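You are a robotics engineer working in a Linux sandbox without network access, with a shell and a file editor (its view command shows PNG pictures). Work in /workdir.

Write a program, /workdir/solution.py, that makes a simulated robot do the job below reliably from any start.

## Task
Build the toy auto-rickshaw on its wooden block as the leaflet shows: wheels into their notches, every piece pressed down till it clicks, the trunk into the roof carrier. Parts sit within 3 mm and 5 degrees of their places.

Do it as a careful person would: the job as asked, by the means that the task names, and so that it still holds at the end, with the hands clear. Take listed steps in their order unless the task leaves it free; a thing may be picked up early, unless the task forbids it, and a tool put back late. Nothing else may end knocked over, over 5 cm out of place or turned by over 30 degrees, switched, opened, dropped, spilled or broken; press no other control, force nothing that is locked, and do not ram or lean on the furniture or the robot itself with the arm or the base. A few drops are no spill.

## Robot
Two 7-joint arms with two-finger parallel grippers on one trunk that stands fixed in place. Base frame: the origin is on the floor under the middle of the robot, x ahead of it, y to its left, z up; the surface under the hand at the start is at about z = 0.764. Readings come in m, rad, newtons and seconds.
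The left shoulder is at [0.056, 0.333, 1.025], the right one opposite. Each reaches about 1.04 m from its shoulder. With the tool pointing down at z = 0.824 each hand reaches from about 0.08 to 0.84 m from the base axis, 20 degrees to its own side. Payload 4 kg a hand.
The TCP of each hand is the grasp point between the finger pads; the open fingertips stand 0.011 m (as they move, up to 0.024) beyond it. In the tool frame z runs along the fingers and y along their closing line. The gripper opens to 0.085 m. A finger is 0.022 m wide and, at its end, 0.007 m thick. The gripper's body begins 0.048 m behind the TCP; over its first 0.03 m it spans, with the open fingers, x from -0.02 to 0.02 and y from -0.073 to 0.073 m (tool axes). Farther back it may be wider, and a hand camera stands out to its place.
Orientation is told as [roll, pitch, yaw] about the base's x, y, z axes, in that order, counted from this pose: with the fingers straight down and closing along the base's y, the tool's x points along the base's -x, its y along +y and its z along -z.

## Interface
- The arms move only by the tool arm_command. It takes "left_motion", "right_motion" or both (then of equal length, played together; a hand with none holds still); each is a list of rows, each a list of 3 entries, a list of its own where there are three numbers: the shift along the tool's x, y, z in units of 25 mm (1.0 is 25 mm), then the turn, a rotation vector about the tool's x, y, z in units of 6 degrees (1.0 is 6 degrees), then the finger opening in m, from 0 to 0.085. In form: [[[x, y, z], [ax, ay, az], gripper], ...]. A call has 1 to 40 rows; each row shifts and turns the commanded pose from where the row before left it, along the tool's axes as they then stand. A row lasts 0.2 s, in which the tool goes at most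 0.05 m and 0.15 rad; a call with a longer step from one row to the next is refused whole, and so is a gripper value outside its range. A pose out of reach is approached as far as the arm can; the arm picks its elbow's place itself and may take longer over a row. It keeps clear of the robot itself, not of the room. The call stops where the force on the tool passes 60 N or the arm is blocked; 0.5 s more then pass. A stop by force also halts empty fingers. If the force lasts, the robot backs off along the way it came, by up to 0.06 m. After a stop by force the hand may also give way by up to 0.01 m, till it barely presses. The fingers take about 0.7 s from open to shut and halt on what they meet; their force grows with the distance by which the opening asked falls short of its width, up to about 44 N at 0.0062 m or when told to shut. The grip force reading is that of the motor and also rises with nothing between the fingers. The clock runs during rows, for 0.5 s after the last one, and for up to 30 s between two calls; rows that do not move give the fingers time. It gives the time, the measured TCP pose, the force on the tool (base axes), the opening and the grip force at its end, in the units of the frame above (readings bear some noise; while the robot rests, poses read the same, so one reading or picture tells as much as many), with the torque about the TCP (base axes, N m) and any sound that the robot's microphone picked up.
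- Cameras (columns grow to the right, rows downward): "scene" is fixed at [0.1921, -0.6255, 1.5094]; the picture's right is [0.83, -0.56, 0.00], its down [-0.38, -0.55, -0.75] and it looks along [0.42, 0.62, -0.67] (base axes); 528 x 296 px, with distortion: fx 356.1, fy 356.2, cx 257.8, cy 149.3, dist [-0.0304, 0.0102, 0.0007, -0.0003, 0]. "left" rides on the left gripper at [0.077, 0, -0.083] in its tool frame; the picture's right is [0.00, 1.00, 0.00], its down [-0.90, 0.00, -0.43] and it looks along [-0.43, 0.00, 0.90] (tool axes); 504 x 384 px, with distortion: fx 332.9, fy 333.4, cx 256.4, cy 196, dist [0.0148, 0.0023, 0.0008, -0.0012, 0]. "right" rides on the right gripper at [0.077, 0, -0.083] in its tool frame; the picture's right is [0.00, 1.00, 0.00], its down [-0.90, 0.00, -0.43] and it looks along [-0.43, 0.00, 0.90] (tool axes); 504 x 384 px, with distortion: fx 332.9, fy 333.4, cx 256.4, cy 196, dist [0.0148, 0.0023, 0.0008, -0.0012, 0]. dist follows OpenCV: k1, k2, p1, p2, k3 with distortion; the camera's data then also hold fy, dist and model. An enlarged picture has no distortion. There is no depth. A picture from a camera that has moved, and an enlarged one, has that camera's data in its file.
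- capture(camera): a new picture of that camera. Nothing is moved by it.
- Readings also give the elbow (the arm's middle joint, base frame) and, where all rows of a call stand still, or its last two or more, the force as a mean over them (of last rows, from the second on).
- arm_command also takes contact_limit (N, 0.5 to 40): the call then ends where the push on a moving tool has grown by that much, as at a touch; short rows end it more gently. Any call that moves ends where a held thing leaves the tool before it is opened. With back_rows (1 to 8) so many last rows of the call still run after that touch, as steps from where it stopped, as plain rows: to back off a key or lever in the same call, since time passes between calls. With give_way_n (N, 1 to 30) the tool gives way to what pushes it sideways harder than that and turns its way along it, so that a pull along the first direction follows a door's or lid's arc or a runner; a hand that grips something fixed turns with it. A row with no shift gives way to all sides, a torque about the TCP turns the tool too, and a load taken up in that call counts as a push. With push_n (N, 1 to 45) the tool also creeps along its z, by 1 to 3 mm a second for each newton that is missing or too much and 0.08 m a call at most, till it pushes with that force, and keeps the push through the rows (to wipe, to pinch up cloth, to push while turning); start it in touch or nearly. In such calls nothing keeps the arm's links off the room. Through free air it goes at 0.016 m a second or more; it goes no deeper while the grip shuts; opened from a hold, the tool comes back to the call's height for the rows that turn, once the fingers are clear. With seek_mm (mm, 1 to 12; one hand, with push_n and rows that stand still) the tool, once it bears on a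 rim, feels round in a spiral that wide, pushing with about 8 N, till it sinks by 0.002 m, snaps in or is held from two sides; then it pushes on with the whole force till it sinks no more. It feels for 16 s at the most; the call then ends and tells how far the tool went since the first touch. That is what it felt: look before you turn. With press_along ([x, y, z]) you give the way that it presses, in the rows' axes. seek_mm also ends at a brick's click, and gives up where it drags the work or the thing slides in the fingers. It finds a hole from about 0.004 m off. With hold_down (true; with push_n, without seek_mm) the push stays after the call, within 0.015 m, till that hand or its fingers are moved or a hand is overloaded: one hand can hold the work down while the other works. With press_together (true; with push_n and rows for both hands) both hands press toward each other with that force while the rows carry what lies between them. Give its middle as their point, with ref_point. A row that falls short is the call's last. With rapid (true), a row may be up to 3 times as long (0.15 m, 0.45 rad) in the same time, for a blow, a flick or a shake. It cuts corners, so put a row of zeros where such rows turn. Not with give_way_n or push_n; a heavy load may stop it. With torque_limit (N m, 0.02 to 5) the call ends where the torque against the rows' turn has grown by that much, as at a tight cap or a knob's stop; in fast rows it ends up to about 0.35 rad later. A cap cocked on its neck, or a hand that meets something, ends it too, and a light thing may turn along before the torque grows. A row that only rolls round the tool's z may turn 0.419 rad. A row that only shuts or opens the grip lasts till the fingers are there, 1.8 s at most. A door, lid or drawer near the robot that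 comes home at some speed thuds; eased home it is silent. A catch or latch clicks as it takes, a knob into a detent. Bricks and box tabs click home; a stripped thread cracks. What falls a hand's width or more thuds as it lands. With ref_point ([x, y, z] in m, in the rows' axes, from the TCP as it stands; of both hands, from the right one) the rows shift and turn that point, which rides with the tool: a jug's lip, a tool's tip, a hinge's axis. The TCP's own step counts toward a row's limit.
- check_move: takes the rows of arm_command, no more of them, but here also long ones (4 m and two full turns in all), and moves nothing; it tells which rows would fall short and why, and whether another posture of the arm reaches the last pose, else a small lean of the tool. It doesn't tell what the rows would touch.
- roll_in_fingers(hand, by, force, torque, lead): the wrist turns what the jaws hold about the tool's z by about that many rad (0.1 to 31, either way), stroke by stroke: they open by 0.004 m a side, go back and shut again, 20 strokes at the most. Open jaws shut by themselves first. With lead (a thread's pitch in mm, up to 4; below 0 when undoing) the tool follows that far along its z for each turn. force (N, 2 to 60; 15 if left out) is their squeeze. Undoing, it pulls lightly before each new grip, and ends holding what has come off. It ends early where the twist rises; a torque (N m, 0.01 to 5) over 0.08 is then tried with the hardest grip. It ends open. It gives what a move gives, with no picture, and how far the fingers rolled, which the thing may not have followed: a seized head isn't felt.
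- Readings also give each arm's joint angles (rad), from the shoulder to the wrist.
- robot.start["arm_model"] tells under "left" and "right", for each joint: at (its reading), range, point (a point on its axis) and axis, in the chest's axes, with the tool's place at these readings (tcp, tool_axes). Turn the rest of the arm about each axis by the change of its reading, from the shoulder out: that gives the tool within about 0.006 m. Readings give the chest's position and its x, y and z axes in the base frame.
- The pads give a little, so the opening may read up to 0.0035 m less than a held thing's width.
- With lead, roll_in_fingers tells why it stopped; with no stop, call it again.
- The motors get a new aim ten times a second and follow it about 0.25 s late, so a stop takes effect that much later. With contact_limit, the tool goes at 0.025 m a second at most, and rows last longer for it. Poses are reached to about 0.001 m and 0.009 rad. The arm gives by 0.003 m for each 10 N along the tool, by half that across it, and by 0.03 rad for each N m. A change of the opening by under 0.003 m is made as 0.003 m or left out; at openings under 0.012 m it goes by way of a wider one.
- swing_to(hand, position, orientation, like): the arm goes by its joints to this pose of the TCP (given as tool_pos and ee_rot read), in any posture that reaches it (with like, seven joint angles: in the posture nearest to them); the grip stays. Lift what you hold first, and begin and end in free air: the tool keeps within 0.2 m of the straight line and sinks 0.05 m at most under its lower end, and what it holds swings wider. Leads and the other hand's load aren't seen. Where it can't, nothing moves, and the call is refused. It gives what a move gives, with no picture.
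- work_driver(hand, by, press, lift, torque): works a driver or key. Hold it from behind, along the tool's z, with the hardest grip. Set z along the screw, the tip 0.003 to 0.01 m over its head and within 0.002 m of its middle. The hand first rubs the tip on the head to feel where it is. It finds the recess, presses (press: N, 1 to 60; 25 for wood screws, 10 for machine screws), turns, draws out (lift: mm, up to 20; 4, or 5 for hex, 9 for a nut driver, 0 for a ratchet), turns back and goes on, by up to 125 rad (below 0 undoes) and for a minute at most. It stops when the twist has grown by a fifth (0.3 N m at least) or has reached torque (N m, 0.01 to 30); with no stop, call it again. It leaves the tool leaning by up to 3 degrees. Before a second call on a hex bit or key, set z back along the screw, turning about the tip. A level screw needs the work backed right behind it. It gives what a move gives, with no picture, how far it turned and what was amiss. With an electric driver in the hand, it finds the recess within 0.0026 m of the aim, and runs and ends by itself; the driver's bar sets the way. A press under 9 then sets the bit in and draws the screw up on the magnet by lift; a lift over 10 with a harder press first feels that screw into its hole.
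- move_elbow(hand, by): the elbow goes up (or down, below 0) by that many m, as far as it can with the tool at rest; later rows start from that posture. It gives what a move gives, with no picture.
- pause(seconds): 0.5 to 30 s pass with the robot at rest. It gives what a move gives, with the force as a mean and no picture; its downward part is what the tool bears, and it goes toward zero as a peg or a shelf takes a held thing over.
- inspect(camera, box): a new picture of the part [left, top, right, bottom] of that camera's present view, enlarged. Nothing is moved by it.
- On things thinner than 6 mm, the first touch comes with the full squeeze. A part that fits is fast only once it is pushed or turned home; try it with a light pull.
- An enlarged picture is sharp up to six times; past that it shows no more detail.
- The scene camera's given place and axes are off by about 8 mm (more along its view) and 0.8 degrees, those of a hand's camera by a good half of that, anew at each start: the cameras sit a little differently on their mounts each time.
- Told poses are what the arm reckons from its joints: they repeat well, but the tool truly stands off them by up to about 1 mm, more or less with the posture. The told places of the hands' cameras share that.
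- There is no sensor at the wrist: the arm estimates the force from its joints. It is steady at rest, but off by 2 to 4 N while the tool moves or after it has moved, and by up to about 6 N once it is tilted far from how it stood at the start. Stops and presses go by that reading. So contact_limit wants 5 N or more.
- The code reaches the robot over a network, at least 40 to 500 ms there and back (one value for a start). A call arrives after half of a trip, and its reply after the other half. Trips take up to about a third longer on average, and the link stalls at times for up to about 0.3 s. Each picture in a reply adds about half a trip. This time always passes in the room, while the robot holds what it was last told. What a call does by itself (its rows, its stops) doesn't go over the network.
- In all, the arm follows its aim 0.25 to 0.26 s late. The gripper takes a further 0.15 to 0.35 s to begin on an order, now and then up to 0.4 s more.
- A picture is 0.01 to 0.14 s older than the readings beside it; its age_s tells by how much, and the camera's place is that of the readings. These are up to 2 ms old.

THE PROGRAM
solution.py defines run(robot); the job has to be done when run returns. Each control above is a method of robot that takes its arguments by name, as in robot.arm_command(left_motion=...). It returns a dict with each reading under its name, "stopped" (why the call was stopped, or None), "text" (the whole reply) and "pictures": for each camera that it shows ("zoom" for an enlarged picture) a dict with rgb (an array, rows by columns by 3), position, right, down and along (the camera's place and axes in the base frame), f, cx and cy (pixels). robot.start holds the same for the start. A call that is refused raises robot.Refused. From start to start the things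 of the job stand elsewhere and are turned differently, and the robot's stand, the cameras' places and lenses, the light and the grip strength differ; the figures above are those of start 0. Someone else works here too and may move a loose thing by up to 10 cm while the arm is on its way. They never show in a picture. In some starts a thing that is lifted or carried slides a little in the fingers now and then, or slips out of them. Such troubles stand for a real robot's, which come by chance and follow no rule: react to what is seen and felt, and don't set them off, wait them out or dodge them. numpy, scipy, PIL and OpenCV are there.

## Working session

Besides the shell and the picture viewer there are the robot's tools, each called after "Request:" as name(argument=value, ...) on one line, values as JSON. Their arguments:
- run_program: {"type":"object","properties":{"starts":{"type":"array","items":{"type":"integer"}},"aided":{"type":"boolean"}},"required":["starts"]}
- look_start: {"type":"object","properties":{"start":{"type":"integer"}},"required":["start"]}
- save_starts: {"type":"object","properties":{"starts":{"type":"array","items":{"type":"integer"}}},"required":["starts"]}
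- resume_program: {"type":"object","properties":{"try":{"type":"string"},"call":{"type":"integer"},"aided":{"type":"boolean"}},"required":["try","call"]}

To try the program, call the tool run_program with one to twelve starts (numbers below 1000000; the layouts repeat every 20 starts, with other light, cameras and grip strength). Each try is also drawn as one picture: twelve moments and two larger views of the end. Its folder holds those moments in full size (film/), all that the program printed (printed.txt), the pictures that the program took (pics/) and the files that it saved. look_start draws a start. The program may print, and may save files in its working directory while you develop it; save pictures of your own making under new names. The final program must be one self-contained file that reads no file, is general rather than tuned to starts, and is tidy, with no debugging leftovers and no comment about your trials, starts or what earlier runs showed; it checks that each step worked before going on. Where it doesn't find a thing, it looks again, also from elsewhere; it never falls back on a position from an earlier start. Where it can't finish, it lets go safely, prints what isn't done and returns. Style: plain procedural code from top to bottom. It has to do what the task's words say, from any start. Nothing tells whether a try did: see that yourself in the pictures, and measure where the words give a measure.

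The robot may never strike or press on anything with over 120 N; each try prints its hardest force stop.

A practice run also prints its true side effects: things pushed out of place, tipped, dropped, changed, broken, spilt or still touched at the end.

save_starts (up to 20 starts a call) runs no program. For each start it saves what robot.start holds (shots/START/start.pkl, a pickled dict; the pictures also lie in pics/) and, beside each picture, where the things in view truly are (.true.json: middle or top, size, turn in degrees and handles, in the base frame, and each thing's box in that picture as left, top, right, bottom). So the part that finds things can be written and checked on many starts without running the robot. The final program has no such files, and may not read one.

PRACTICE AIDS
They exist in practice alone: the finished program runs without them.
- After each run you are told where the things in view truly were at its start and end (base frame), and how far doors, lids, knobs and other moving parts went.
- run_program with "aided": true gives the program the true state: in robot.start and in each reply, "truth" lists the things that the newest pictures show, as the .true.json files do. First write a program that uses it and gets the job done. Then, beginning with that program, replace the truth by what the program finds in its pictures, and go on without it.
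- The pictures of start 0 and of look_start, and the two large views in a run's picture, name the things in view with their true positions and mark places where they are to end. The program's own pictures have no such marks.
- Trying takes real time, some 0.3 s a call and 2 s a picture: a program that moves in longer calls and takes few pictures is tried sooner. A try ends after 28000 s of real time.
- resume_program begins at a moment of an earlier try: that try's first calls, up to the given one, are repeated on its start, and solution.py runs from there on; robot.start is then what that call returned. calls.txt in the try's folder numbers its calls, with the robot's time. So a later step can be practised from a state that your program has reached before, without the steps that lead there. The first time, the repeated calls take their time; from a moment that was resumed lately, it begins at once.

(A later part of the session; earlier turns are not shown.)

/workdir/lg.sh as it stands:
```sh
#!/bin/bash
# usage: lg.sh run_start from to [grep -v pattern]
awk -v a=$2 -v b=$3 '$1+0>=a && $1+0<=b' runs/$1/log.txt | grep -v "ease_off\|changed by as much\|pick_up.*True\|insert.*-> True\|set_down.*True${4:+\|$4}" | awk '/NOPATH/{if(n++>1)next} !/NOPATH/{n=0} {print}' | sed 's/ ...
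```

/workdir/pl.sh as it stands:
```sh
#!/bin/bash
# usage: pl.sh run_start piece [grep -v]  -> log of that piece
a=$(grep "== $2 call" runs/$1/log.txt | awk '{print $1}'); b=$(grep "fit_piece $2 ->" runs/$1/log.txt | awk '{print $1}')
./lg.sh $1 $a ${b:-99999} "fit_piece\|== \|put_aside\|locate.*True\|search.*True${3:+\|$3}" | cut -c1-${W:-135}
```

```bash
cd /workdir && python st.py 026 | cut -c1-220; grep "== " runs/026_start227/log.txt; ./pl.sh 026_start227 "roof carrier" | head -90
```

```text
rear axle
   156 (-0.6 -0.1 0.3) 
   163 (0.5 0.2 0.4) 
   164 (-0.7 0.7 0) 
   220 DROP insX search (-0.3 0.1 0.3) 
   221 (0.1 0.5 0.3) 
   222 (0.6 -0.7 0.4) 
   225 (0 -0.2 0.3) 
   226 (0 0.1 -0.2) 
   227 (-0.6 0.6 0.4) 
   228 (0 0 0.5) 
   229 (-0.1 -0.6 0.2) 
   230 DROP insX search (0.2 0.3 0.7) 
front wheel
   156 (-0.4 0.3 -0.4) 
   163 (0.2 -0.5 1.0) 
   164 (-0.5 0.2 0.7) 
   220 (-0.1 -0.3 0.4) 
   221 (0.2 -0.5 -0.5) 
   222 (-0.2 0.7 0.4) 
   225 (0.4 0.3 1.0) 
   226 (-0.4 0.4 0.1) 
   227 (0.1 0.2 0.2) 
   228 stop (19.7 -74.5 -3.6) (0.4 0.3 0) 
   229 (0.4 0.7 -1.1) 
   230 (0.3 -0.1 -0.5) 
floor
   156 (0.4 0.1 1.5)* 
   163 (0.7 1.2 0.8)* 
   164 (-0.2 0.4 1.0)* 
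   220 (0.5 0.3 1.5) P10(0.3 0.3 1.0)* 
   221 (1.8 0.3 1.3) P9(2.3 0.2 0.4)* 
   222 (-0.1 0.7 1.8) P11(0.2 0.8 1.1)* 
   225 (0.4 0.1 0.9)* 
   226 (0.3 0.8 1.8) P10(0.7 0.8 0.9)* 
   227 (0.5 0.7 2.0) P12(0.4 0.3 1.2)* 
   228 (-0.4 1.0 2.7) P13(-0.1 1.1 2.0)* 
   229 (-0.1 0.9 1.7) P8(0.2 0.4 0.8)* 
   230 (0.6 0.7 1.8) P10(0.6 0.5 1.0)* 
mudguard
   156 (0.8 0 1.1) P31(0.6 0.6 -0.1)* 
   163 (-0.3 1.0 1.7) P37(-0.7 1.9 1.3) tip P36* 
   164 (0.1 0.3 1.0) P32(0.2 1.1 -0.2)* 
   220 (-0.2 0.1 0.9) P31(1.1 1.0 -0.3)* 
   221 (-0.4 0.2 1.1) P22(0.2 1.0 -0.2)* 
   222 stop (-344.4 15.7 -16.1) (0 0 1.0) P22(0 -0.2 -0.3)* 
   225 (-0.3 0.3 2.0) P23(0.5 0.6 0.8)* 
   226 (0 0.4 1.5) P25(-0.1 0.6 0.3)* 
   227 (0.3 0.4 2.9) P14(0.9 0.7 2.1)* 
   228 (-0.6 0.4 3.3) P34(0.9 1.5 1.5)* 
   229 stop (-250.3 2.8 -17.3) (-0.3 0.7 1.4) P36(-0.4 0.4 0.2)* 
   230 DROP insX search stop (-331.6 20.2 -15.7) insX set search stop (-381.0 -55.9 -12.5) (-0.4 0.4 1.0) P22(-0.1 0.1 -0.5)* 
driver seat
   156 stop DROP search search search stop pickX search pickX search stop (-392.1 -29.8 -12.3) stop set (-0.1 0.6 1.6) P33(0.4 0.5 -0.1)* 
   163 stop set (0.2 0.2 4.3) P36(0.2 0.2 4.0) search (0.3 0.3 1.2) P33(0.2 0.3 0)* 
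   164 (0.1 0.3 1.0) P30(-0.2 0.6 -0.5)* 
   220 stop set pickX search stop set insX set search (0.9 0.3 1.7) P20(1.2 0.7 0)* 
   221 stop set insX set search (0.5 -0.6 1.3) P32(1.4 0.7 -0.2)* 
   222 (-0.4 0.1 0.9) P37(-0.2 0.3 0.4) tip P35* 
   225 (-0.2 0.2 1.3) P38(0.2 1.0 0) tip P28* 
   226 stop set (0.3 0 1.3) P35(0.1 0 -0.2)* 
   227 stop set (0.6 -0.3 9.1) (-0.1 0.4 9.2) (0.1 1.7 9.3) (-0.2 -1.6 4.4) P35(-0.7 -1.1 3.8) tip P28* 
   228 stop set insX set search search search search search (0 0.4 0.9) P37(0.2 1.1 -0.6)* 
   229 stop set (-0.3 -0.1 1.4) P20(-0.3 -0.3 0.7)* 
   230 (0.3 0.2 1.3) P32(0.5 0 -0.2)* 
passenger seat
   156 (0 0 2.3) P33(0.7 0.7 1.0)* 
   163 (0.9 0.4 1.8) P30(1.0 0.9 0.4)* 
   164 (0.5 0.4 3.0) P26(1.7 1.1 1.6)* 
   220 (1.0 -0.1 2.7) P24(1.3 0.1 1.4)* 
   221 (0.8 0.4 1.9) P31(1.3 1.3 1.2) tip P31* 
   222 (0.4 -0.1 2.1) P35(0.4 0.2 0.9)* 
   225 stop (-263.8 8.5 -11.4) (0.4 0 2.0) P29(0.2 0.2 0.6)* 
   226 (0.6 0.3 2.5) P21(0.7 0.6 1.0)* 
   227 (0.6 0.3 7.0) (-0.4 -0.3 7.2) (0.6 0.4 6.6) P20(0.8 0.3 5.3)* 
   228 (0.7 0.3 2.0) P33(0.1 1.0 0.2)* 
   229 (0.3 0.1 1.8) P20(0.2 0.3 0.6)* 
   230 (0.7 0.8 1.7) P24(0.4 0.8 0.6)* 
headlamp
   156 (-0.1 0.5 1.1) tip tip* 
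   163 stop NOPATH NOPATH set search stop set (0.5 0.1 0.9) tip tip P15* 
   164 (0.5 0.2 1.1) tip tip P12* 
   220 (0.2 0.3 1.5) tip tip P13* 
   221 (0.5 -0.5 0.8) tip tip P12* 
   222 (0.5 0.3 1.6) tip tip P13* 
   225 (0.4 0.2 1.2) tip tip P12* 
   226 (0.6 0.6 2.0) tip tip P12* 
   227 (0.3 0.2 0.9) tip tip P13* 
   228 insX set search search search (1.3 0.7 6.8) (0.3 1.0 1.4) tip tip P12* 
   229 (0.6 0.6 2.1) tip tip P14* 
   230 (-0.2 0.7 6.2) (0.2 0.5 6.5) (0 3.1 6.0) (1.1 -1.2 7.0) (-1.5 1.1 7.7) (1.8 -0.4 6.9) (-1.2 -0.2 7.6) (1.9 1.2 6.5) (-1.1 3.1 7.4) (-3.4 0.2 7.6) (-2.2 -1.6 7.7) (0.8 -2.7 7.3) (4.1 -0.1 7.5) (1.4 2.5 6.2) insX se
handlebar
   156 (-0.3 0.3 2.1) P12(-0.4 0 1.0)* 
   163 (0.6 0.8 1.5) P10(0.5 0.9 0.4)* 
   164 (-0.6 0.7 1.4) P11(-0.5 0.4 0.2)* 
   220 (0.2 0.5 1.1) P10(0.1 0.5 0.1)* 
   221 (0.5 0.3 1.6) P13(0.3 0.2 0.5)* 
   222 (0 0.3 1.3) P13(-0.4 0.3 0.2)* 
   225 (0 -0.3 1.3) P11(0 -0.4 0.4)* 
   226 (0.6 0.4 2.4) P11(0.3 0.2 1.4)* 
   227 (0.4 -0.4 2.5)* 
   228 (0.3 0.1 1.6) P13(0.3 0 0.6)* 
   229 DROP insX search stop set (0 -0.2 1.0) P12(0.1 -0.3 0.1)* 
   230 (0.3 -0.1 1.0)* 
rear shell
   156 (0.2 -0.5 0.9) P25(-0.5 -0.2 -0.3)* 
   163 (0.5 0.5 0.6) P33(0.3 0.7 -0.8)* 
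   164 (0.3 -0.1 0.9) P26(0.2 0.4 -0.4)* 
   220 (0.1 -0.1 1.2) P37(-0.3 1.1 0.5) tip P36* 
   221 (0.4 0.7 1.1) P25(0 1.0 0.5)* 
   222 (0.3 -0.1 1.6) P34(-0.8 0.8 -0.3)* 
   225 (0.5 0.7 1.0) P36(-0.1 1.1 0.7) tip P41* 
   226 (-0.4 1.3 0.6) P35(-0.9 1.6 0.4) tip P38* 
   227 (0 0.7 6.1) P34(-1.5 1.7 5.0) (-0.4 0.9 5.7) P35(-2.9 2.7 3.9)* 
   228 (0 -0.3 1.5) P31(-2.5 1.3 -0.2)* 
   229 (0.2 -0.1 1.0) P37(-0.2 0.7 0.5) tip P33* 
   230 (0.1 0.7 1.0) P26(0.2 0.6 -0.1)* 
cowl
   156 (1.4 0.4 1.2) P11(1.4 0.8 1.1) tip P44* 
   163 stop set stop (-229.1 13.9 7.4) (0.6 -0.3 1.8) P7(0.6 -0.3 1.7) tip P42* 
   164 (0.1 0 1.1) P11(-0.1 0.1 0.6) tip P27* 
   220 stop set stop (59.6 -51.0 -0.7) (-0.1 0.1 1.1) P6(-0.1 0.2 1.0) tip P23* 
   221 (-0.6 -0.7 7.1) (0.5 0.7 6.8) P11(0.6 1.0 6.8) (-0.7 2.0 7.3) NOPATH NOPATH insX NOPATH NOPATH NOPATH NOPATH NOPATH NOPATH NOPATH NOPATH NOPATH NOPATH NOPATH NOPATH NOPATH NOPATH NOPATH ...54
   222 (0.5 0.2 1.3) P10(0.3 0.4 1.2) tip P44* 
   225 stop (120.3 150.2 8.0) (0.8 -0.1 0.8) P10(0.8 -0.2 0.8) tip P28* 
   226 NONE search stop set stop (-408.6 -67.1 7.7) (0.9 0.3 1.9) P8(1.0 0.4 1.9) tip P32* 
   227 insX set search (0 -0.3 0.9) P11(0.4 0.4 0.7) tip P30* 
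   228 (-0.6 0.2 1.5) P11(-0.8 0.2 1.1) tip P21* 
   229 (1.3 0.1 1.5) P14(1.2 0.3 1.4) tip P47* 
   230 stop set stop (-409.4 -66.9 8.1) (0 -0.2 2.0) P7(0.1 -0.2 1.9) tip P31* 
windscreen
   156 (0.5 0 1.6) P12(0.4 0 0.7)* 
   163 (0.5 0.6 1.1) P13(0.6 0.4 0.1)* 
   164 (0.4 0.1 1.0) P10(0.6 0 0.1)* 
   220 (0 0.4 1.3) P14(0.1 0.4 0.4)* 
   221 (-0.3 0.7 1.1) P9(0.1 0.4 -0.1)* 
   222 (0.1 0.7 1.7) P16(0 0.5 0.5)* 
   225 (0 0.2 1.3) P13(-0.1 0.2 0.2)* 
   226 (0.5 0.6 1.0) P10(0.6 0.3 0)* 
   227 (-0.3 0.2 -2.4) tip* 
   228 (-0.5 0.6 1.7) P12(-0.2 0.6 0.6)* 
   229 (-0.3 0.8 1.8) P15(0.2 0.6 0.8)* 
   230 (0 0.6 1.3) P10(0.2 0.5 0.1)* 
right door
   156 (-1.2 0.8 1.2)* 
   163 (0.1 -0.3 1.8) P10(0.3 -0.1 0.7)* 
   164 (0.4 -0.1 8.8) (-0.4 0 7.4)* 
   220 (0.3 -0.3 2.2) P12(-0.1 -0.1 1.1)* 
   221 (1.8 -0.1 3.2) P12(2.4 -0.5 2.2)* 
   222 (-0.1 0.2 1.5) P13(0.2 -0.1 0.4)* 
   225 (0.1 0.1 2.3)* 
   226 (1.4 -0.6 1.7) P16(1.6 -0.9 0.4)* 
   227 (0.1 -0.9 9.6) (0.5 -0.8 6.0) P12(0.8 -1.0 4.4)* 
   228 (-1.0 0.2 1.6)* 
   229 DROP insX search HO (0 -0.1 1.8)* 
   230 (0.3 -0.2 1.7) P15(0.3 -0.1 0.8)* 
left door
   156 (0.8 -0.3 3.6) P16(1.2 0.2 2.5)* 
   163 (0.9 4.3 14.4) (0.6 0.1 8.1)* 
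   164 (0.3 0.9 6.9) (0.8 0.3 7.1) (0.8 2.0 6.7) P36(2.3 9.2 0.8) (-0.5 -1.7 11.9) (-0.9 0.6 5.3) P37(5.1 4.3 -0.3) (-2.5 1.0 2.7)* 
   220 (-0.1 0.9 1.7) P9(-0.2 0.8 0.5)* 
   221 (-0.1 0.4 2.3) P10(-0.2 0.4 1.0)* 
   222 (-1.1 0.7 1.4) P11(-1.0 1.0 0.1)* 
   225 (-1.2 0.4 1.5) P12(-1.0 0.7 0.4)* 
   226 (-0.7 0.1 1.9) P10(-0.3 0.4 0.9)* 
   227 (0.1 -0.1 11.2) (-0.2 3.1 10.2) (0.2 2.2 3.3) P38(3.1 6.4 -1.1) 
   228 (0.4 -0.1 2.4) P16(1.7 0.7 1.2)* 
   229 (0.4 -0.3 1.4) P13(0.3 0 0.2)* 
   230 (-0.8 0.2 1.6) P9(-0.6 0.6 0.5)* 
canopy
   156 (-0.6 0 1.0) tip P11* 
   163 (-0.4 0.6 0.5) tip P12* 
   164 (-0.5 1.3 9.3) (-0.4 0.4 9.9) (-0.9 1.8 10.5) (-0.7 -1.6 9.3) (-1.2 1.2 9.8) (1.3 -1.2 10.2) (-1.9 3.8 4.9)* 
   220 (-0.1 -0.1 0.4) tip P14* 
   221 (0.2 0 0.1) tip P11* 
   222 (0.3 0.8 0.5) tip P14* 
   225 (0.1 -0.2 0.4) tip P13* 
   226 (0.1 0.8 0.6) tip P12* 
   227 (-0.4 0.5 0.6)* P3(-0.4 0.6 -0.4) (-0.7 0.3 1.1) P2(-0.5 0.4 0.7) search HO pickX search search HO pickX search HO pickX search HO pickX search HO pickX search (-0.6 0.7 3.0) ...30
   228 (-0.6 0 0.4) tip* 
   229 (0 0.2 1.0) tip P11* 
   230 (-1.1 0.6 0.8) tip P12* 
roof carrier
   156 (0.3 0 6.0) P30(-1.5 0.8 -5.2)* 
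   163 (0.5 -0.1 5.9) P23(0.1 0.4 -0.6)* 
   220 (0.1 0.2 6.0) P34(-1.0 0.9 -0.4)* 
   221 (0.2 -0.2 5.2) P20(0.1 0.3 0.2)* 
   222 (0 -0.1 5.7) P22(-0.6 0.1 0)* 
   225 (0.2 -0.4 6.0) P19(-0.1 0 0.9)* 
   226 (-0.1 0.2 5.7) P26(-0.2 0.8 -0.4)* 
   227 (-0.7 0.5 10.8) (-0.1 -0.1 10.8) (-0.8 2.6 12.6) (-0.5 -1.7 12.5) (-1.1 1.0 13.0) (1.9 -1.4 11.0) (-1.7 -0.7 12.9) P4 (1.8 1.1 12.5) (-1.4 2.4 12.9) (-3.4 0.2 13.0) (-1.9 -2.3 12.8) (2.4 -2.7 10.8) (3.4 0.5 12.6) 
   228 (-0.1 -0.1 5.3) P19(-0.3 0.4 0)* 
   229 DROP insX search stop NOPATH NOPATH NOPATH NOPATH NOPATH NOPATH NOPATH NOPATH NOPATH NOPATH NOPATH NOPATH NOPATH NOPATH NOPATH NOPATH NOPATH NOPATH ...438
   230 NOPATH NOPATH insX NOPATH NOPATH NOPATH NOPATH NOPATH NOPATH NOPATH NOPATH set search (0.3 0.5 5.8) P30(-0.7 1.2 -0.2)* 
trunk
   156 (-0.5 0.3 0.3) 
   163 (0.2 0.5 0.2) 
   220 (-0.2 -0.1 0.3) 
   221 (-0.1 0.2 0.3) 
   225 DROP insX search (0.1 0.1 0.1) 
   226 (0 -0.6 0.6) 
   228 (-0.4 -0.6 0.5) 
   230 (-0.3 -0.1 0.9) 
 171 == rear axle call 64 frame [540 -45.3 805]
 212 == front wheel call 92 frame [541 -45.1 805]
 260 == floor call 121 frame [539 -44.2 805]
 309 == mudguard call 144 frame [539 -44.2 805]
 359 == driver seat call 168 frame [539 -44.2 805]
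 530 == passenger seat call 260 frame [542 -41.5 805]
 594 == headlamp call 299 frame [543 -41.7 805]
 679 == handlebar call 344 frame [540 -38.6 805]
 724 == rear shell call 366 frame [542 -40.5 805]
 823 == cowl call 415 frame [540 -41.7 805]
1006 == windscreen call 494 frame [543 -38.8 805]
1069 == right door call 528 frame [541 -40.7 805]
1133 == left door call 559 frame [542 -41.5 805]
1224 == canopy call 605 frame [541 -41 805]
1905 == roof carrier call 889 frame [541 -31.9 805]
1905 PLAN roof carrier <140.0 123.6 -24.6|0 0 0> r w54 come66 go66 tilt 0>0 tip(-0 0 5) 1s
1914 track v392 0.94 (2.4 1.9 0.1|0.2 -0.1 0.6)
1926 check_grip v395 v396 0.77 (-0.5 0.2 0.6|0.1 0.2 0.1) | r393 0.50(-0.6 -1.2 0) l394 0.37(-0.4 0.2 -0.4)
1934 check_grip v399 v400 0.57 (0.3 -0.2 -0.6|0 -0.2 0.1) | r397 0.53(-0.3 -0.5 0) l398 0.53(1.1 1.9 7.4)
1943 lower {10} at [-0.7 0.5 10.8] F [1.3 -1.2 1.0] w53.9 
1944 check_grip v403 v404 0.81 (0.6 0 -0.2|0 -1.3 -0.2) | r401 0.51(0.1 1.9 0) l402 0.43(0.2 0.4 0.5)
1954 lower {10} at [-0.1 -0.1 10.8] F [-0.7 -2.7 -0.4] w53.9 
1956 check_grip v407 v408 0.57 (-0.1 0 0.2|0.1 0.1 0) | r405 0.50(-0.5 1.8 0) l406 0.56(2.1 -1.5 5.4)
1965 lower {10} at [-0.8 2.6 12.6] F [0.5 -3.2 0.9] w53.9 
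1968 check_grip v411 v412 0.55 (0.1 0 -0.2|-0.1 0.1 0) | r409 0.55(-2.5 0.2 0) l410 0.52(2.6 -1.6 6.6)
1976 check_grip v415 v416 0.84 (-0.1 0 0.2|0 -0.1 0) | r413 0.53(0.3 0.5 0) l414 0.39(-0.3 0.5 0)
1986 lower {10} at [-0.5 -1.7 12.5] F [1.7 -2.3 1.8] w53.9 
1987 check_grip v419 v420 0.81 (-0.1 0 0.2|0.1 0.2 0) | r417 0.54(-0.4 -0.1 0) l418 0.39(-0.2 0.4 -0.1)
1997 lower {10} at [-1.1 1.0 13.0] F [-0.9 -3.5 0.2] w53.9 
1999 check_grip v423 v424 0.55 (0.1 0 -0.3|0 0 0) | r421 0.50(-0.1 -0.1 0) l422 0.54(2.7 -1.9 6.6)
2009 lower {10} at [1.9 -1.4 11.0] F [-1.6 -2.7 0] w53.9 
2012 check_grip v427 v428 0.78 (0 0 0|-0.1 0.1 0) | r425 0.55(-0.6 0.5 0) l426 0.39(0.2 0.1 0.4)
2020 check_grip v431 v432 0.83 (0 0 0.1|0 -0.2 0) | r429 0.50(-0.3 0 0) l430 0.40(-0.2 0.4 0)
2030 lower {10} at [-1.7 -0.7 12.9] F [-0.2 -2.9 1.6] w53.9 
2032 push_down {} at [-1.8 -0.6 12.9] F [-0.2 -3.1 3.8] w53.9 
2033 check_grip v435 v436 0.55 (0.1 -0.1 -0.1|0 0 0) | r433 0.50(-0.1 0.3 0) l434 0.54(3.0 -2.6 6.6)
2043 lower {10} at [1.8 1.1 12.5] F [-0.1 -2.3 1.1] w53.9 
2044 check_grip v439 v440 0.81 (-0.1 0 0.2|0.1 0.1 0) | r437 0.53(0.1 -0.4 0) l438 0.40(-0.2 0.4 -0.1)
2054 lower {10} at [-1.4 2.4 12.9] F [-0.3 -1.5 0.8] w53.9 
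2057 check_grip v443 v444 0.56 (0 0 0|0.1 0 0) | r441 0.52(0.1 -0.4 0) l442 0.53(1.6 -1.1 4.4)
2064 check_grip v447 v448 0.84 (0 0 0|-0.1 -0.1 0) | r445 0.49(-0.1 0.6 0) l446 0.39(-0.2 0.4 -0.1)
2075 lower {10} at [-3.4 0.2 13.0] F [0.9 -1.1 0.8] w53.9 
2076 check_grip v451 v452 0.56 (0.1 -0.1 -0.1|-0.1 0.1 0) | r449 0.48(0.1 -0.4 0) l450 0.53(2.6 -1.7 6.5)
2086 lower {10} at [-1.9 -2.3 12.8] F [1.8 -2.2 0.7] w53.9 
2088 check_grip v455 v456 0.56 (0.1 0 -0.2|-0.1 -0.1 0) | r453 0.51(-0.2 0.3 0) l454 0.54(2.9 -2.5 6.6)
2098 lower {10} at [2.4 -2.7 10.8] F [1.9 -3.5 1.4] w53.9 
2101 check_grip v459 v460 0.53 (0 0 0|0 0.1 0) | r457 0.55(-0.7 -0.9 0) l458 0.53(2.7 -1.9 6.6)
2109 check_grip v463 v464 0.58 (0.1 0 -0.1|0.1 -0.1 0) | r461 0.54(-0.1 0.5 0) l462 0.53(2.8 -1.9 6.7)
2119 lower {10} at [3.4 0.5 12.6] F [0.2 -2.1 -0.2] w53.9 
2120 check_grip v467 v468 0.56 (0 0 0.1|0 0.1 0) | r465 0.53(-0.1 0 0) l466 0.54(2.9 -2.5 6.8)
2130 lower {10} at [2.1 3.7 12.4] F [-0.4 -2.6 1.2] w53.9 
2132 insert roof carrier -> False
2139 lower {6} at [279.3 135.7 -125.4] F [2.4 -3.0 -0.3] w53.9 
2166 study roof carrier v472.. True 0.866 <214.7 135.8 -18.1|0.1 -0.3 0.1>
2166 PLAN roof carrier <214.7 135.8 -18.1|0.1 -0.3 0.1> r w54 come66 go66 tilt 0>0 tip(-0 0 5) 1s
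2174 track v475 0.95 (-0.2 0.5 0.1|0.2 0 0)
2190 check_grip v478 v479 0.55 (0.2 0 -0.2|0.1 -0.2 0) | r476 0.31(0.3 -0.6 0) l477 0.56(2.5 -2.0 6.5)
2197 check_grip v482 v483 0.53 (-0.2 0 0.2|-0.2 0.2 0) | r480 0.34(0.3 0.2 0) l481 0.58(2.7 -2.1 6.5)
2207 lower {10} at [0.1 0.4 12.3] F [-1.5 -3.0 0.4] w53.9 
2209 check_grip v486 v487 0.54 (-0.1 0 0.1|-0.2 0 0) | r484 0.30(0.5 -0.3 0) l485 0.57(2.5 -2.0 6.3)
2218 lower {10} at [-0.2 0.3 12.4] F [0.3 -2.5 1.5] w53.9 
2220 check_grip v490 v491 0.53 (0.1 0 -0.1|0.1 -0.1 0) | r488 0.32(0.1 0.1 0) l489 0.57(2.6 -2.0 6.3)
2229 lower {10} at [0.6 2.2 12.7] F [0.1 -1.3 1.3] w53.9 
2232 check_grip v494 v495 0.54 (-0.1 0 0.1|0 0 0) | r492 0.34(0.1 0 0) l493 0.54(1.9 -1.2 4.9)
2239 check_grip v498 v499 0.54 (-0.1 0 0.1|0 0.1 0) | r496 0.36(0.5 -0.1 0) l497 0.57(2.4 -1.8 6.2)
2248 lower {10} at [-0.2 -1.4 12.6] F [0.7 -2.6 1.0] w53.9 
2249 check_grip v502 v503 0.54 (0 0 0|-0.1 0 0) | r500 0.34(1.5 0.1 0) l501 0.55(2.0 -1.3 5.3)
2258 lower {10} at [-1.1 1.5 12.6] F [0.3 -3.0 1.1] w53.9 
2260 check_grip v506 v507 0.55 (0.2 0 -0.2|0 -0.1 0) | r504 0.34(0.3 0 0) l505 0.55(2.0 -1.3 5.3)
2268 lower {10} at [1.0 -1.6 10.8] F [0.8 -1.5 0.3] w53.9 
2271 check_grip v510 v511 0.76 (0 0 0|-0.1 0.1 0) | r508 0.37(0.8 -0.1 0) l509 0.43(0.3 0.3 0.6)
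2278 check_grip v514 v515 0.54 (-0.3 0 0.4|-0.1 0.1 -0.1) | r512 0.34(0.1 0 0) l513 0.56(2.0 -1.3 5.2)
2287 lower {10} at [-0.6 -1.2 11.3] F [0.5 -4.0 0.8] w53.9 
2289 check_grip v518 v519 0.67 (1.5 -0.3 -3.2|0.1 0.2 -0.1) | r516 0.35(0 0 0) l517 0.52(0.8 -0.1 3.3)
2297 lower {10} at [1.4 2.2 9.5] F [0.9 -2.4 0.4] w53.9 
2299 check_grip v522 v523 0.62 (-0.2 -0.4 -0.2|0 0.4 0.1) | r520 0.36(0 -0.1 0) l521 0.53(0.8 -0.1 3.3)
2308 lower {10} at [-2.2 2.9 9.2] F [1.3 -2.8 0.8] w53.9 
2311 check_grip v526 v527 0.74 (-1.2 0.7 3.1|0 -0.6 0.1) | r524 0.35(0.4 0 0) l525 0.45(0.1 0.3 0.3)
2318 check_grip v530 v531 0.73 (0.1 0 -0.2|0.1 -0.1 0) | r528 0.39(-1.5 0.1 0) l529 0.44(0.3 0.3 0.6)
2326 lower {10} at [-2.2 0.1 12.2] F [1.9 -4.0 2.2] w53.9 
2328 check_grip v534 v535 0.54 (-0.2 0 0.3|0 0.2 0) | r532 0.35(-0.1 -0.1 0) l533 0.56(2.0 -1.3 5.2)
2336 lower {10} at [-1.6 -2.8 12.7] F [1.4 -2.3 1.3] w53.9 
2338 check_grip v538 v539 0.55 (0 0 0|0 0 0) | r536 0.37(-0.1 0.2 0) l537 0.56(2.0 -1.4 5.2)
2346 lower {10} at [2.3 -2.3 10.9] F [1.4 -2.2 0.4] w53.9 
2349 check_grip v542 v543 0.53 (-0.2 0 0.3|-0.1 0.2 0) | r540 0.37(1.5 -0.7 0) l541 0.57(2.0 -1.2 5.3)
2356 check_grip v546 v547 0.70 (0.4 0 -0.5|0 -0.2 0) | r544 0.36(0 0.2 0) l545 0.44(0.3 0.3 0.7)
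2364 lower {10} at [3.2 -0.8 11.6] F [1.1 -2.1 0.6] w53.9 
2366 check_grip v550 v551 0.53 (0 0 0.1|0.1 0 0) | r548 0.34(0.1 -0.1 0) l549 0.57(2.0 -1.2 5.3)
2375 lower {10} at [1.7 3.8 12.7] F [1.5 -1.9 -0.1] w53.9 
2377 insert roof carrier -> False
2384 lower {6} at [279.8 133.7 -128.6] F [1.1 -2.8 -0.1] w53.9 
2411 study roof carrier v555.. True 0.896 <215.0 133.9 -17.8|-0.1 -0.3 -0.2>
2438 study trunk v561.. True 0.912 <387.8 53.9 -25.0|-0.1 -0.1 -178.5>
2438 CRASH
2438 END fitted 14 calls 1204 pics 564 real 3690
```

```bash
cd /workdir && ./lg.sh 026_start227 150 600 "fit_piece\|locate\|search" | cut -c1-165; cat src/l_sight.py
```

```text
 154 study mudguard v24.. True 0.866 <-124.5 108.7 -22.1|16.4 6.0 124.5>
 171 study driver seat v27.. True 0.807 <-325.6 227.7 -24.4|73.7 75.2 -85.3>
 171 == rear axle call 64 frame [540 -45.3 805]
 171 PLAN rear axle <-65.7 145.5 -8.0|0 0 -0.3> l w7 come19 go19 tilt 15>15 tip(0 2 -8) 3s
 182 track v30 0.68 (0.1 -0.2 0|-0.5 0 0.3)
 192 check_grip v33 v34 0.70 (-0.3 0.1 0.4|0.5 0 0) | l31 0.60(0.2 0.2 0) r32 0.88(-0.7 -1.2 0.1)
 198 check_grip v37 v38 0.70 (0 0.1 -0.2|0 0 0.1) | l35 0.48(0.1 0.4 0) r36 0.87(-0.9 -1.5 0)
 206 lower {5} at [-0.6 0.6 0.4] F [-0.1 0.3 3.1] w6.6 
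 206 check_grip v41 v42 0.70 (-0.2 0 -0.1|0.1 0 0) | l39 0.39(-0.2 -0.2 0) r40 0.86(-0.9 -1.3 0.1)
 212 inspect_piece v45 v46 0.67 (0.4 0.5 0.7|0 -0.2 -0.1) | l43 0.70(-0.2 0.2 0) r44 0.86(-0.8 -1.4 0)
 212 == front wheel call 92 frame [541 -45.1 805]
 212 PLAN front wheel <4.3 79.8 -7.9|0 -1.0 138.9> r w15 come27 go27 tilt 1>0 tip(0 0 9) 1s
 229 track v47 0.80 (4.7 0.3 -0.1|0 0 0.5)
 239 check_grip v50 v51 0.60 (0.3 -0.2 -0.2|-0.4 0 0.1) | r48 0.60(-0.5 -0.7 0) l49 0.80(0 0.5 0.6)
 245 check_grip v54 v55 0.52 (0 0 -0.1|0 0 0.1) | r52 0.59(-0.1 -0.2 0) l53 0.79(-0.1 0.6 0.7)
 253 lower {5} at [0.1 0.2 0.2] F [-0.9 -1.0 3.5] w14.7 
 253 check_grip v58 v59 0.52 (-0.5 -0.1 -0.4|-0.1 -2.5 0) | r56 0.52(-0.2 -0.1 0) l57 0.73(0.3 0.8 0.9)
 260 inspect_piece v62 v63 0.60 (0.1 -0.2 0.5|-0.3 -0.6 0.1) | r60 0.57(-0.1 -0.2 0) l61 0.79(0 0.5 0.8)
 260 == floor call 121 frame [539 -44.2 805]
 260 PLAN floor <-240.1 -50.1 -24.3|0 -0.1 0> l w8 come20 go20 tilt 0>0 tip(-13 -0 17) 1s
 276 track v64 0.83 (1.6 2.7 0|0 0.3 -0.4)
 288 check_grip v67 v68 0.70 (-0.3 -0.2 0|-0.4 -0.3 0.2) | l65 0.00(0.9 0.4 0) r66 0.54(-0.2 -0.4 -0.5)
 293 check_grip v71 v72 0.71 (0.1 0.1 0.1|0.1 0.3 -0.1) | l69 0.14(1.4 -1.4 0) r70 0.34(-0.2 -0.4 -0.5)
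 302 lower {10} at [0.5 0.7 2.0] F [-0.6 1.3 7.4] w8.0 
 304 ! heard: snap
 304 push_down {} at [0.4 0.3 1.2] F [-0.8 2.1 11.7] w8.0 
 309 == mudguard call 144 frame [539 -44.2 805]
 309 PLAN mudguard <-124.5 108.7 -22.1|16.4 6.0 124.5> r w36 come48 go48 tilt 18>15 tip(4 0 14) 1s
 322 track v73 0.94 (0 -1.9 0.7|0.1 0.2 -0.3)
 335 check_grip v76 v77 0.39 (-17.1 0.1 -13.1|0 18.0 0) | r74 0.00(-1.3 -0.6 0) l75 0.45(-0.2 0.2 -0.4)
 335 check_grip v76 v77 0.59 (-5.7 0.8 -17.2|0.4 23.7 -0.5)
 342 check_grip v80 v81 0.70 (0.2 -0.4 0.9|0.1 2.7 0.2) | r78 0.00(-0.2 -0.3 0) l79 0.46(-0.4 0.3 -0.6)
 350 lower {10} at [0.3 0.4 2.9] F [-0.1 -2.9 9.7] w36.0 
 352 ! heard: snap
 352 push_down {} at [0.9 0.7 2.1] F [-3.3 -4.1 14.3] w36.0 
 359 == driver seat call 168 frame [539 -44.2 805]
 359 PLAN driver seat <-323.0 230.5 -24.4|73.7 75.2 -85.6> l w31 come43 go39 tilt 4>15 tip(4 4 8) STOP <-190.0 25.2 -13.0|90.3 90.0 0> 5s
 375 track v82 0.67 (-0.2 -0.7 -0.2|0 0.1 -0.2)
 387 check_grip v85 v86 0.55 (0.2 -0.1 -0.1|-0.1 -0.1 0.1) | l83 0.00(-0.4 0 0) r84 0.59(-0.7 -0.6 1.1)
 396 lower {5} at [-197.4 25.0 -22.1] F [0.1 0.9 1.9] w31.1 
 400 PLAN driver seat <-190.0 24.9 -13.0|90.3 90.0 0> r w34 come46 go46 tilt 45>45 tip(0 0 12) 0s
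 411 track v87 0.78 (0 0.2 -0.2|0.1 0.1 0)
 426 check_grip v90 v91 0.60 (-1.4 -0.2 0.6|-0.1 1.9 0) | r88 0.51(-0.7 -0.1 0) l89 0.48(-0.1 0.3 0)
 433 check_grip v94 v95 0.47 (0.1 0 0.2|0.1 -0.3 0) | r92 0.50(-0.9 0.7 0) l93 0.45(0.1 -0.3 0.2)
 440 lower {10} at [0.6 -0.3 9.1] F [1.1 -1.9 -2.1] w33.9 
 442 check_grip v98 v99 0.49 (-0.4 0 -0.1|0 0.2 0) | r96 0.50(-0.3 0.1 0) l97 0.45(0.1 -0.4 0)
 449 lower {10} at [-0.1 0.4 9.2] F [1.6 -2.1 -0.8] w33.9 
 451 check_grip v102 v103 0.54 (-0.1 0 0|0 0.1 0) | r100 0.50(-0.6 0.5 0) l101 0.45(0.1 -0.3 0.1)
 458 lower {10} at [0.1 1.7 9.3] F [1.4 -0.1 -2.7] w33.9 
 461 check_grip v106 v107 0.62 (0.9 0.2 0.1|0 -4.6 0) | r104 0.48(0.4 -0.2 0) l105 0.46(0 -0.2 0.1)
 468 check_grip v110 v111 0.60 (2.1 -0.3 0.6|0 -2.2 0) | r108 0.51(-0.6 1.9 0) l109 0.48(0.1 0 0.3)
 476 lower {10} at [-0.2 -1.6 4.4] F [0.1 -1.1 7.8] w33.9 
 478 push_down {} at [-0.3 -1.5 4.3] F [-1.3 -2.9 13.7] w33.9 
 480 push_down {} at [-0.2 -1.3 4.2] F [-2.6 -4.0 20.9] w33.9 
 482 push_down {} at [-0.5 -1.3 3.9] F [-3.9 -5.3 28.1] w33.9 
 484 push_down {} at [-0.7 -1.1 3.8] F [-5.3 -6.7 34.8] w33.9 
 489 check_grip v114 v115 0.36 (0.1 -0.1 0.2|0.1 0.1 0) | r112 0.43(-0.4 0.7 0) l113 0.44(0 0.1 0.4)
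 489 check_grip v114 v115 0.36 (0.1 -0.1 0.2|0.1 0.1 0)
 496 inspect_piece v118 v119 0.33 (0.5 1.6 1.4|-0.1 0.1 -0.3) | r116 0.48(0.4 -0.5 0) l117 0.44(0.2 -0.1 0.2)
 516 lower {8} at [5.6 -1.2 37.6] F [0.3 0.9 3.6] w0.0 
 518 push_down {} at [6.0 -0.6 37.3] F [-0.2 1.8 7.8] w0.0 
 519 push_down {} at [6.1 -0.4 37.2] F [-0.8 2.3 13.0] w0.0 
 521 push_down {} at [6.2 -0.1 37.0] F [-2.2 3.5 18.6] w0.0 
 523 push_down {} at [6.5 0 37.0] F [-3.4 4.7 22.7] w0.0 
 525 ! heard: snap
 525 push_down {} at [6.8 0.1 36.2] F [-5.6 5.1 27.5] w0.0 
 530 press_home driver seat -> left
 530 == passenger seat call 260 frame [542 -41.5 805]
 530 PLAN passenger seat <-375.9 65.6 -25.0|0 -0.1 -0.1> l w11 come23 go23 tilt 0>0 tip(-18 0 35) 1s
 538 track v120 0.80 (5.2 -1.3 0|0.2 -0.2 0.2)
 549 check_grip v123 v124 0.81 (-0.1 0 0|-0.1 -0.1 0.3) | l121 0.44(1.7 -0.2 0) r122 0.61(-0.9 -1.6 0.2)
 555 check_grip v127 v128 0.83 (0.1 0 -0.2|-0.2 -0.2 0.1) | l125 0.46(0 0.1 0) r126 0.63(-0.9 -1.7 0.1)
 563 lower {10} at [0.6 0.3 7.0] F [-0.5 -0.3 3.3] w10.9 
 564 check_grip v131 v132 0.81 (0 0.1 0.2|0 0 0) | l129 0.45(-0.9 0.3 0) r130 0.62(-0.9 -1.8 0.1)
 572 lower {10} at [-0.4 -0.3 7.2] F [-0.2 0.9 3.1] w10.9 
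 574 check_grip v135 v136 0.80 (0.3 0.2 -0.6|-0.2 -0.3 -0.1) | l133 0.41(-0.5 0 0) r134 0.62(-1.5 -2.1 0.7)
 582 lower {10} at [0.6 0.4 6.6] F [-0.7 0 3.5] w10.9 
 584 push_down {} at [0.8 0.5 6.3] F [-3.8 1.0 8.1] w10.9 
 585 push_down {} at [0.9 0.6 6.0] F [-5.9 2.4 14.6] w10.9 
 587 ! heard: snap
 587 push_down {} at [0.8 0.3 5.3] F [-6.0 1.9 19.6] w10.9 
 594 == headlamp call 299 frame [543 -41.7 805]
 594 PLAN headlamp <-184.6 65.2 -25.0|0 0 0> r w22 come34 go34 tilt 15>15 tip(1 0 9) 1s
# ---------------------------------------------------------------- following the work by sight

def step_grid(first, second, axis, reach, pitch=1.2 * MM, count=10):
    """Small steps along two directions and about an axis, as rows of shift and turn."""
    k = np.array(list(itertools.product(range(-count, count + 1), repeat=3)))
    return np.c_[k[:, :2] @ np.array([first, second]) * pitch, k[:, 2:] * axis * min(1.25 * pitch / reach, 35 * pitch)]


def likeliest_step(job, name, T, views, steps, pivot, pitch):
    """The pose, of those that the steps about the pivot lead to, whose edges and colours the views bear out best."""
    shape, blockers = job["shapes"][name], known_things(job, [name])
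    turns = rotation(steps[:, 3:]).swapaxes(1, 2)
    merit = -0.002 * np.linalg.norm(steps * np.repeat([1, shape["reach"]], 3), axis=1) / pitch

    def pixels_of(view, points):
        return project(view, (carry(T, points) - pivot) @ turns + (pivot + steps[:, None, :3]))[0]

    for view in views:
        edges = edges_in_view(shape, T, view, blockers, 140)
        if len(edges["p"]) < 10:
            continue
        scale = min(1, project(view, pivot)[1] / view["f"] / (0.6 * pitch))
        image, valid = (cv2.resize(view[key], None, None, scale, scale, cv2.INTER_AREA) for key in ("image", "free"))
        maps = edge_maps(dict(image=image, valid=valid))
        pixels = pixels_of(view, edges["p"])
        dx, dy = (pixels_of(view, edges["p"] + edges["along"] * MM) - pixels).T
        x, y = np.clip(np.round((pixels + 0.5) * scale - 0.5), 0, np.array(maps.shape[:0:-1]) - 1).astype(int).T
        layers = np.round(np.arctan2(dx, -dy) / np.pi * EDGE_BINS).astype(int) % EDGE_BINS
        merit += np.average(maps[layers, y, x], 0, np.where(edges["soft"], 0.15, 1.0))
        eye = carry(inverse(T), view["T"][:3, 3])
        probes, paints, signs = colour_probes(shape, eye, visible_edges(shape, eye), 50)
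        seen = in_sight(view, carry(T, probes), blockers)
        if seen.any():
            pixels = pixels_of(view, probes[seen])
            merit += 0.5 * (colour_evidence(job, view, pixels, paints[seen]) * sample(view["free"], pixels)) @ signs[seen] / len(signs)
    return nudged(T, steps[merit.argmax()], pivot)


def follow(job, name, T, views, freedom, pivot, stiffness, pitch=1.2 * MM, count=10):
    """Fits a thing that may have slid along two directions and turned about an axis; gives the score and the pose.

    The farther it would have gone, the more clearly the pictures have to speak for that."""
    shape, blockers = job["shapes"][name], known_things(job, [name])
    leap = likeliest_step(job, name, T, views, step_grid(*freedom, shape["reach"], pitch, count), pivot, pitch)
    near, far = (refine_pose(shape, start, views, blockers, (2.5 * pitch / MM, 2, 1.5, 1, 1, 0.7), stiffness) for start in (T, leap))
    stayed, went = ((judge(job, name, U, views), U) for U in (near, far))
    way = np.linalg.norm(carry(far, shape["hull"]) - carry(near, shape["hull"]), axis=1).mean()
    return went if score_of(went) > score_of(stayed) + min(0.14, 0.025 * way / MM) else stayed


def borne_out(score, expected, found):
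    """Whether a fit is to be trusted; a lower score will do where the thing is found just where it was expected."""
    return score > (0.22 if distance_between(expected, found) < 0.0025 else 0.4)


def picture_of(job, hand, name, T):
    return take_picture(job, hand, carry(T, job["shapes"][name]["hull"]), 0.016)


def track(job, hand, name):
    """Corrects the pose of a resting piece by a picture from close by; tells whether the piece is still there."""
    T = job["poses"][name]
    score, found = follow(job, name, T, [picture_of(job, hand, name, T)], np.eye(3), carry(T, job["shapes"][name]["middle"]),
                          stiffness_of(3, 0.2, 1, 5))
    if borne_out(score, T, found):
        job["poses"][name] = found
    else:
        forget(job, name, T)
    return name in job["poses"]


def see_vehicle(job, hand, view, freedom, stiffness):
    """The vehicle's pose as the view shows it past the piece in the working hand, or None."""
    T = job["poses"]["frame"]
    view = dict(view, blockers=view["blockers"] + [(dict(shape, shrink=-2 * MM), U) for shape, U in hand_things(job, hand)[2:]])
    view["free"] = cv2.erode(1 - silhouette(view, view["blockers"]), np.ones((5, 5)))
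    score, found = follow(job, "vehicle", T, [view], freedom, T[:3, 3], stiffness, count=7)
    return found if borne_out(score, T, found) else None


def both_views(job, hand, name, T):
    """Pictures of a piece near the pose T from the working hand and from the other, which watches from its lookout.

    The vehicle is set to where the working hand's camera finds it, and the other camera is shifted to agree with that.
    So the small errors of both arms drop out."""
    frame = job["poses"]["frame"]
    own, other = (picture_of(job, camera, "vehicle", frame) for camera in (hand, OTHER[hand]))
    views = [picture_of(job, hand, name, T)]
    found = see_vehicle(job, hand, own, np.eye(3), stiffness_of(2, 0.02, 0.01, 0.3))
    if found is not None:
        shift_board(job, levelled(shifted(found, EZ * (frame[2, 3] - found[2, 3]))))
    found = see_vehicle(job, hand, other, other["T"][:3, :3].T * [[1], [1], [0]], stiffness_of(0.7, 0.7, 0.01, 0.02))
    if found is not None:
        view = picture_of(job, OTHER[hand], name, T)
        views.append(dict(view, T=job["poses"]["frame"] @ inverse(found) @ view["T"]))
    return views


def check_grip(job, hand):
    """Sees how the piece sits in the fingers, where it may have slid and turned; tells whether it could be made out."""
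    arm, name = job[hand], job[hand]["holds"]
    views = both_views(job, hand, name, arm["tool"] @ arm["grip"])
    T, R = arm["tool"] @ arm["grip"], np.kron(np.eye(2), arm["tool"][:3, :3])
    stiffness = R @ np.diag(8 / np.r_[np.full(3, MM), np.radians([0.7, 1.5, 0.7])] ** 2) @ R.T
    fits = []
    for pitch, count in ((1.2 * MM, 10), (3 * MM, 12)):
        if not fits or fits[0][0] < 0.4:
            fits.append(follow(job, name, T, views, arm["tool"][:3, [0, 2, 1]].T, arm["tool"][:3, 3], stiffness, pitch, count))
    score, found = max(fits, key=score_of)
    if borne_out(score, T, found):
        arm["grip"] = inverse(arm["tool"]) @ found
    return borne_out(score, T, found)


def inspect_piece(job, hand, name):
    """Corrects the pose of a piece that was let go in the vehicle; tells whether it could be made out there."""
    views = both_views(job, hand, name, job["poses"][name])
    T = job["poses"][name]
    score, found = follow(job, name, T, views, T[:3, [0, 2, 1]].T, T[:3, 3], stiffness_of(2, 3, 3, 3), count=7)
    if score > 0.3:
        job["poses"][name] = found
    return score > 0.3
```

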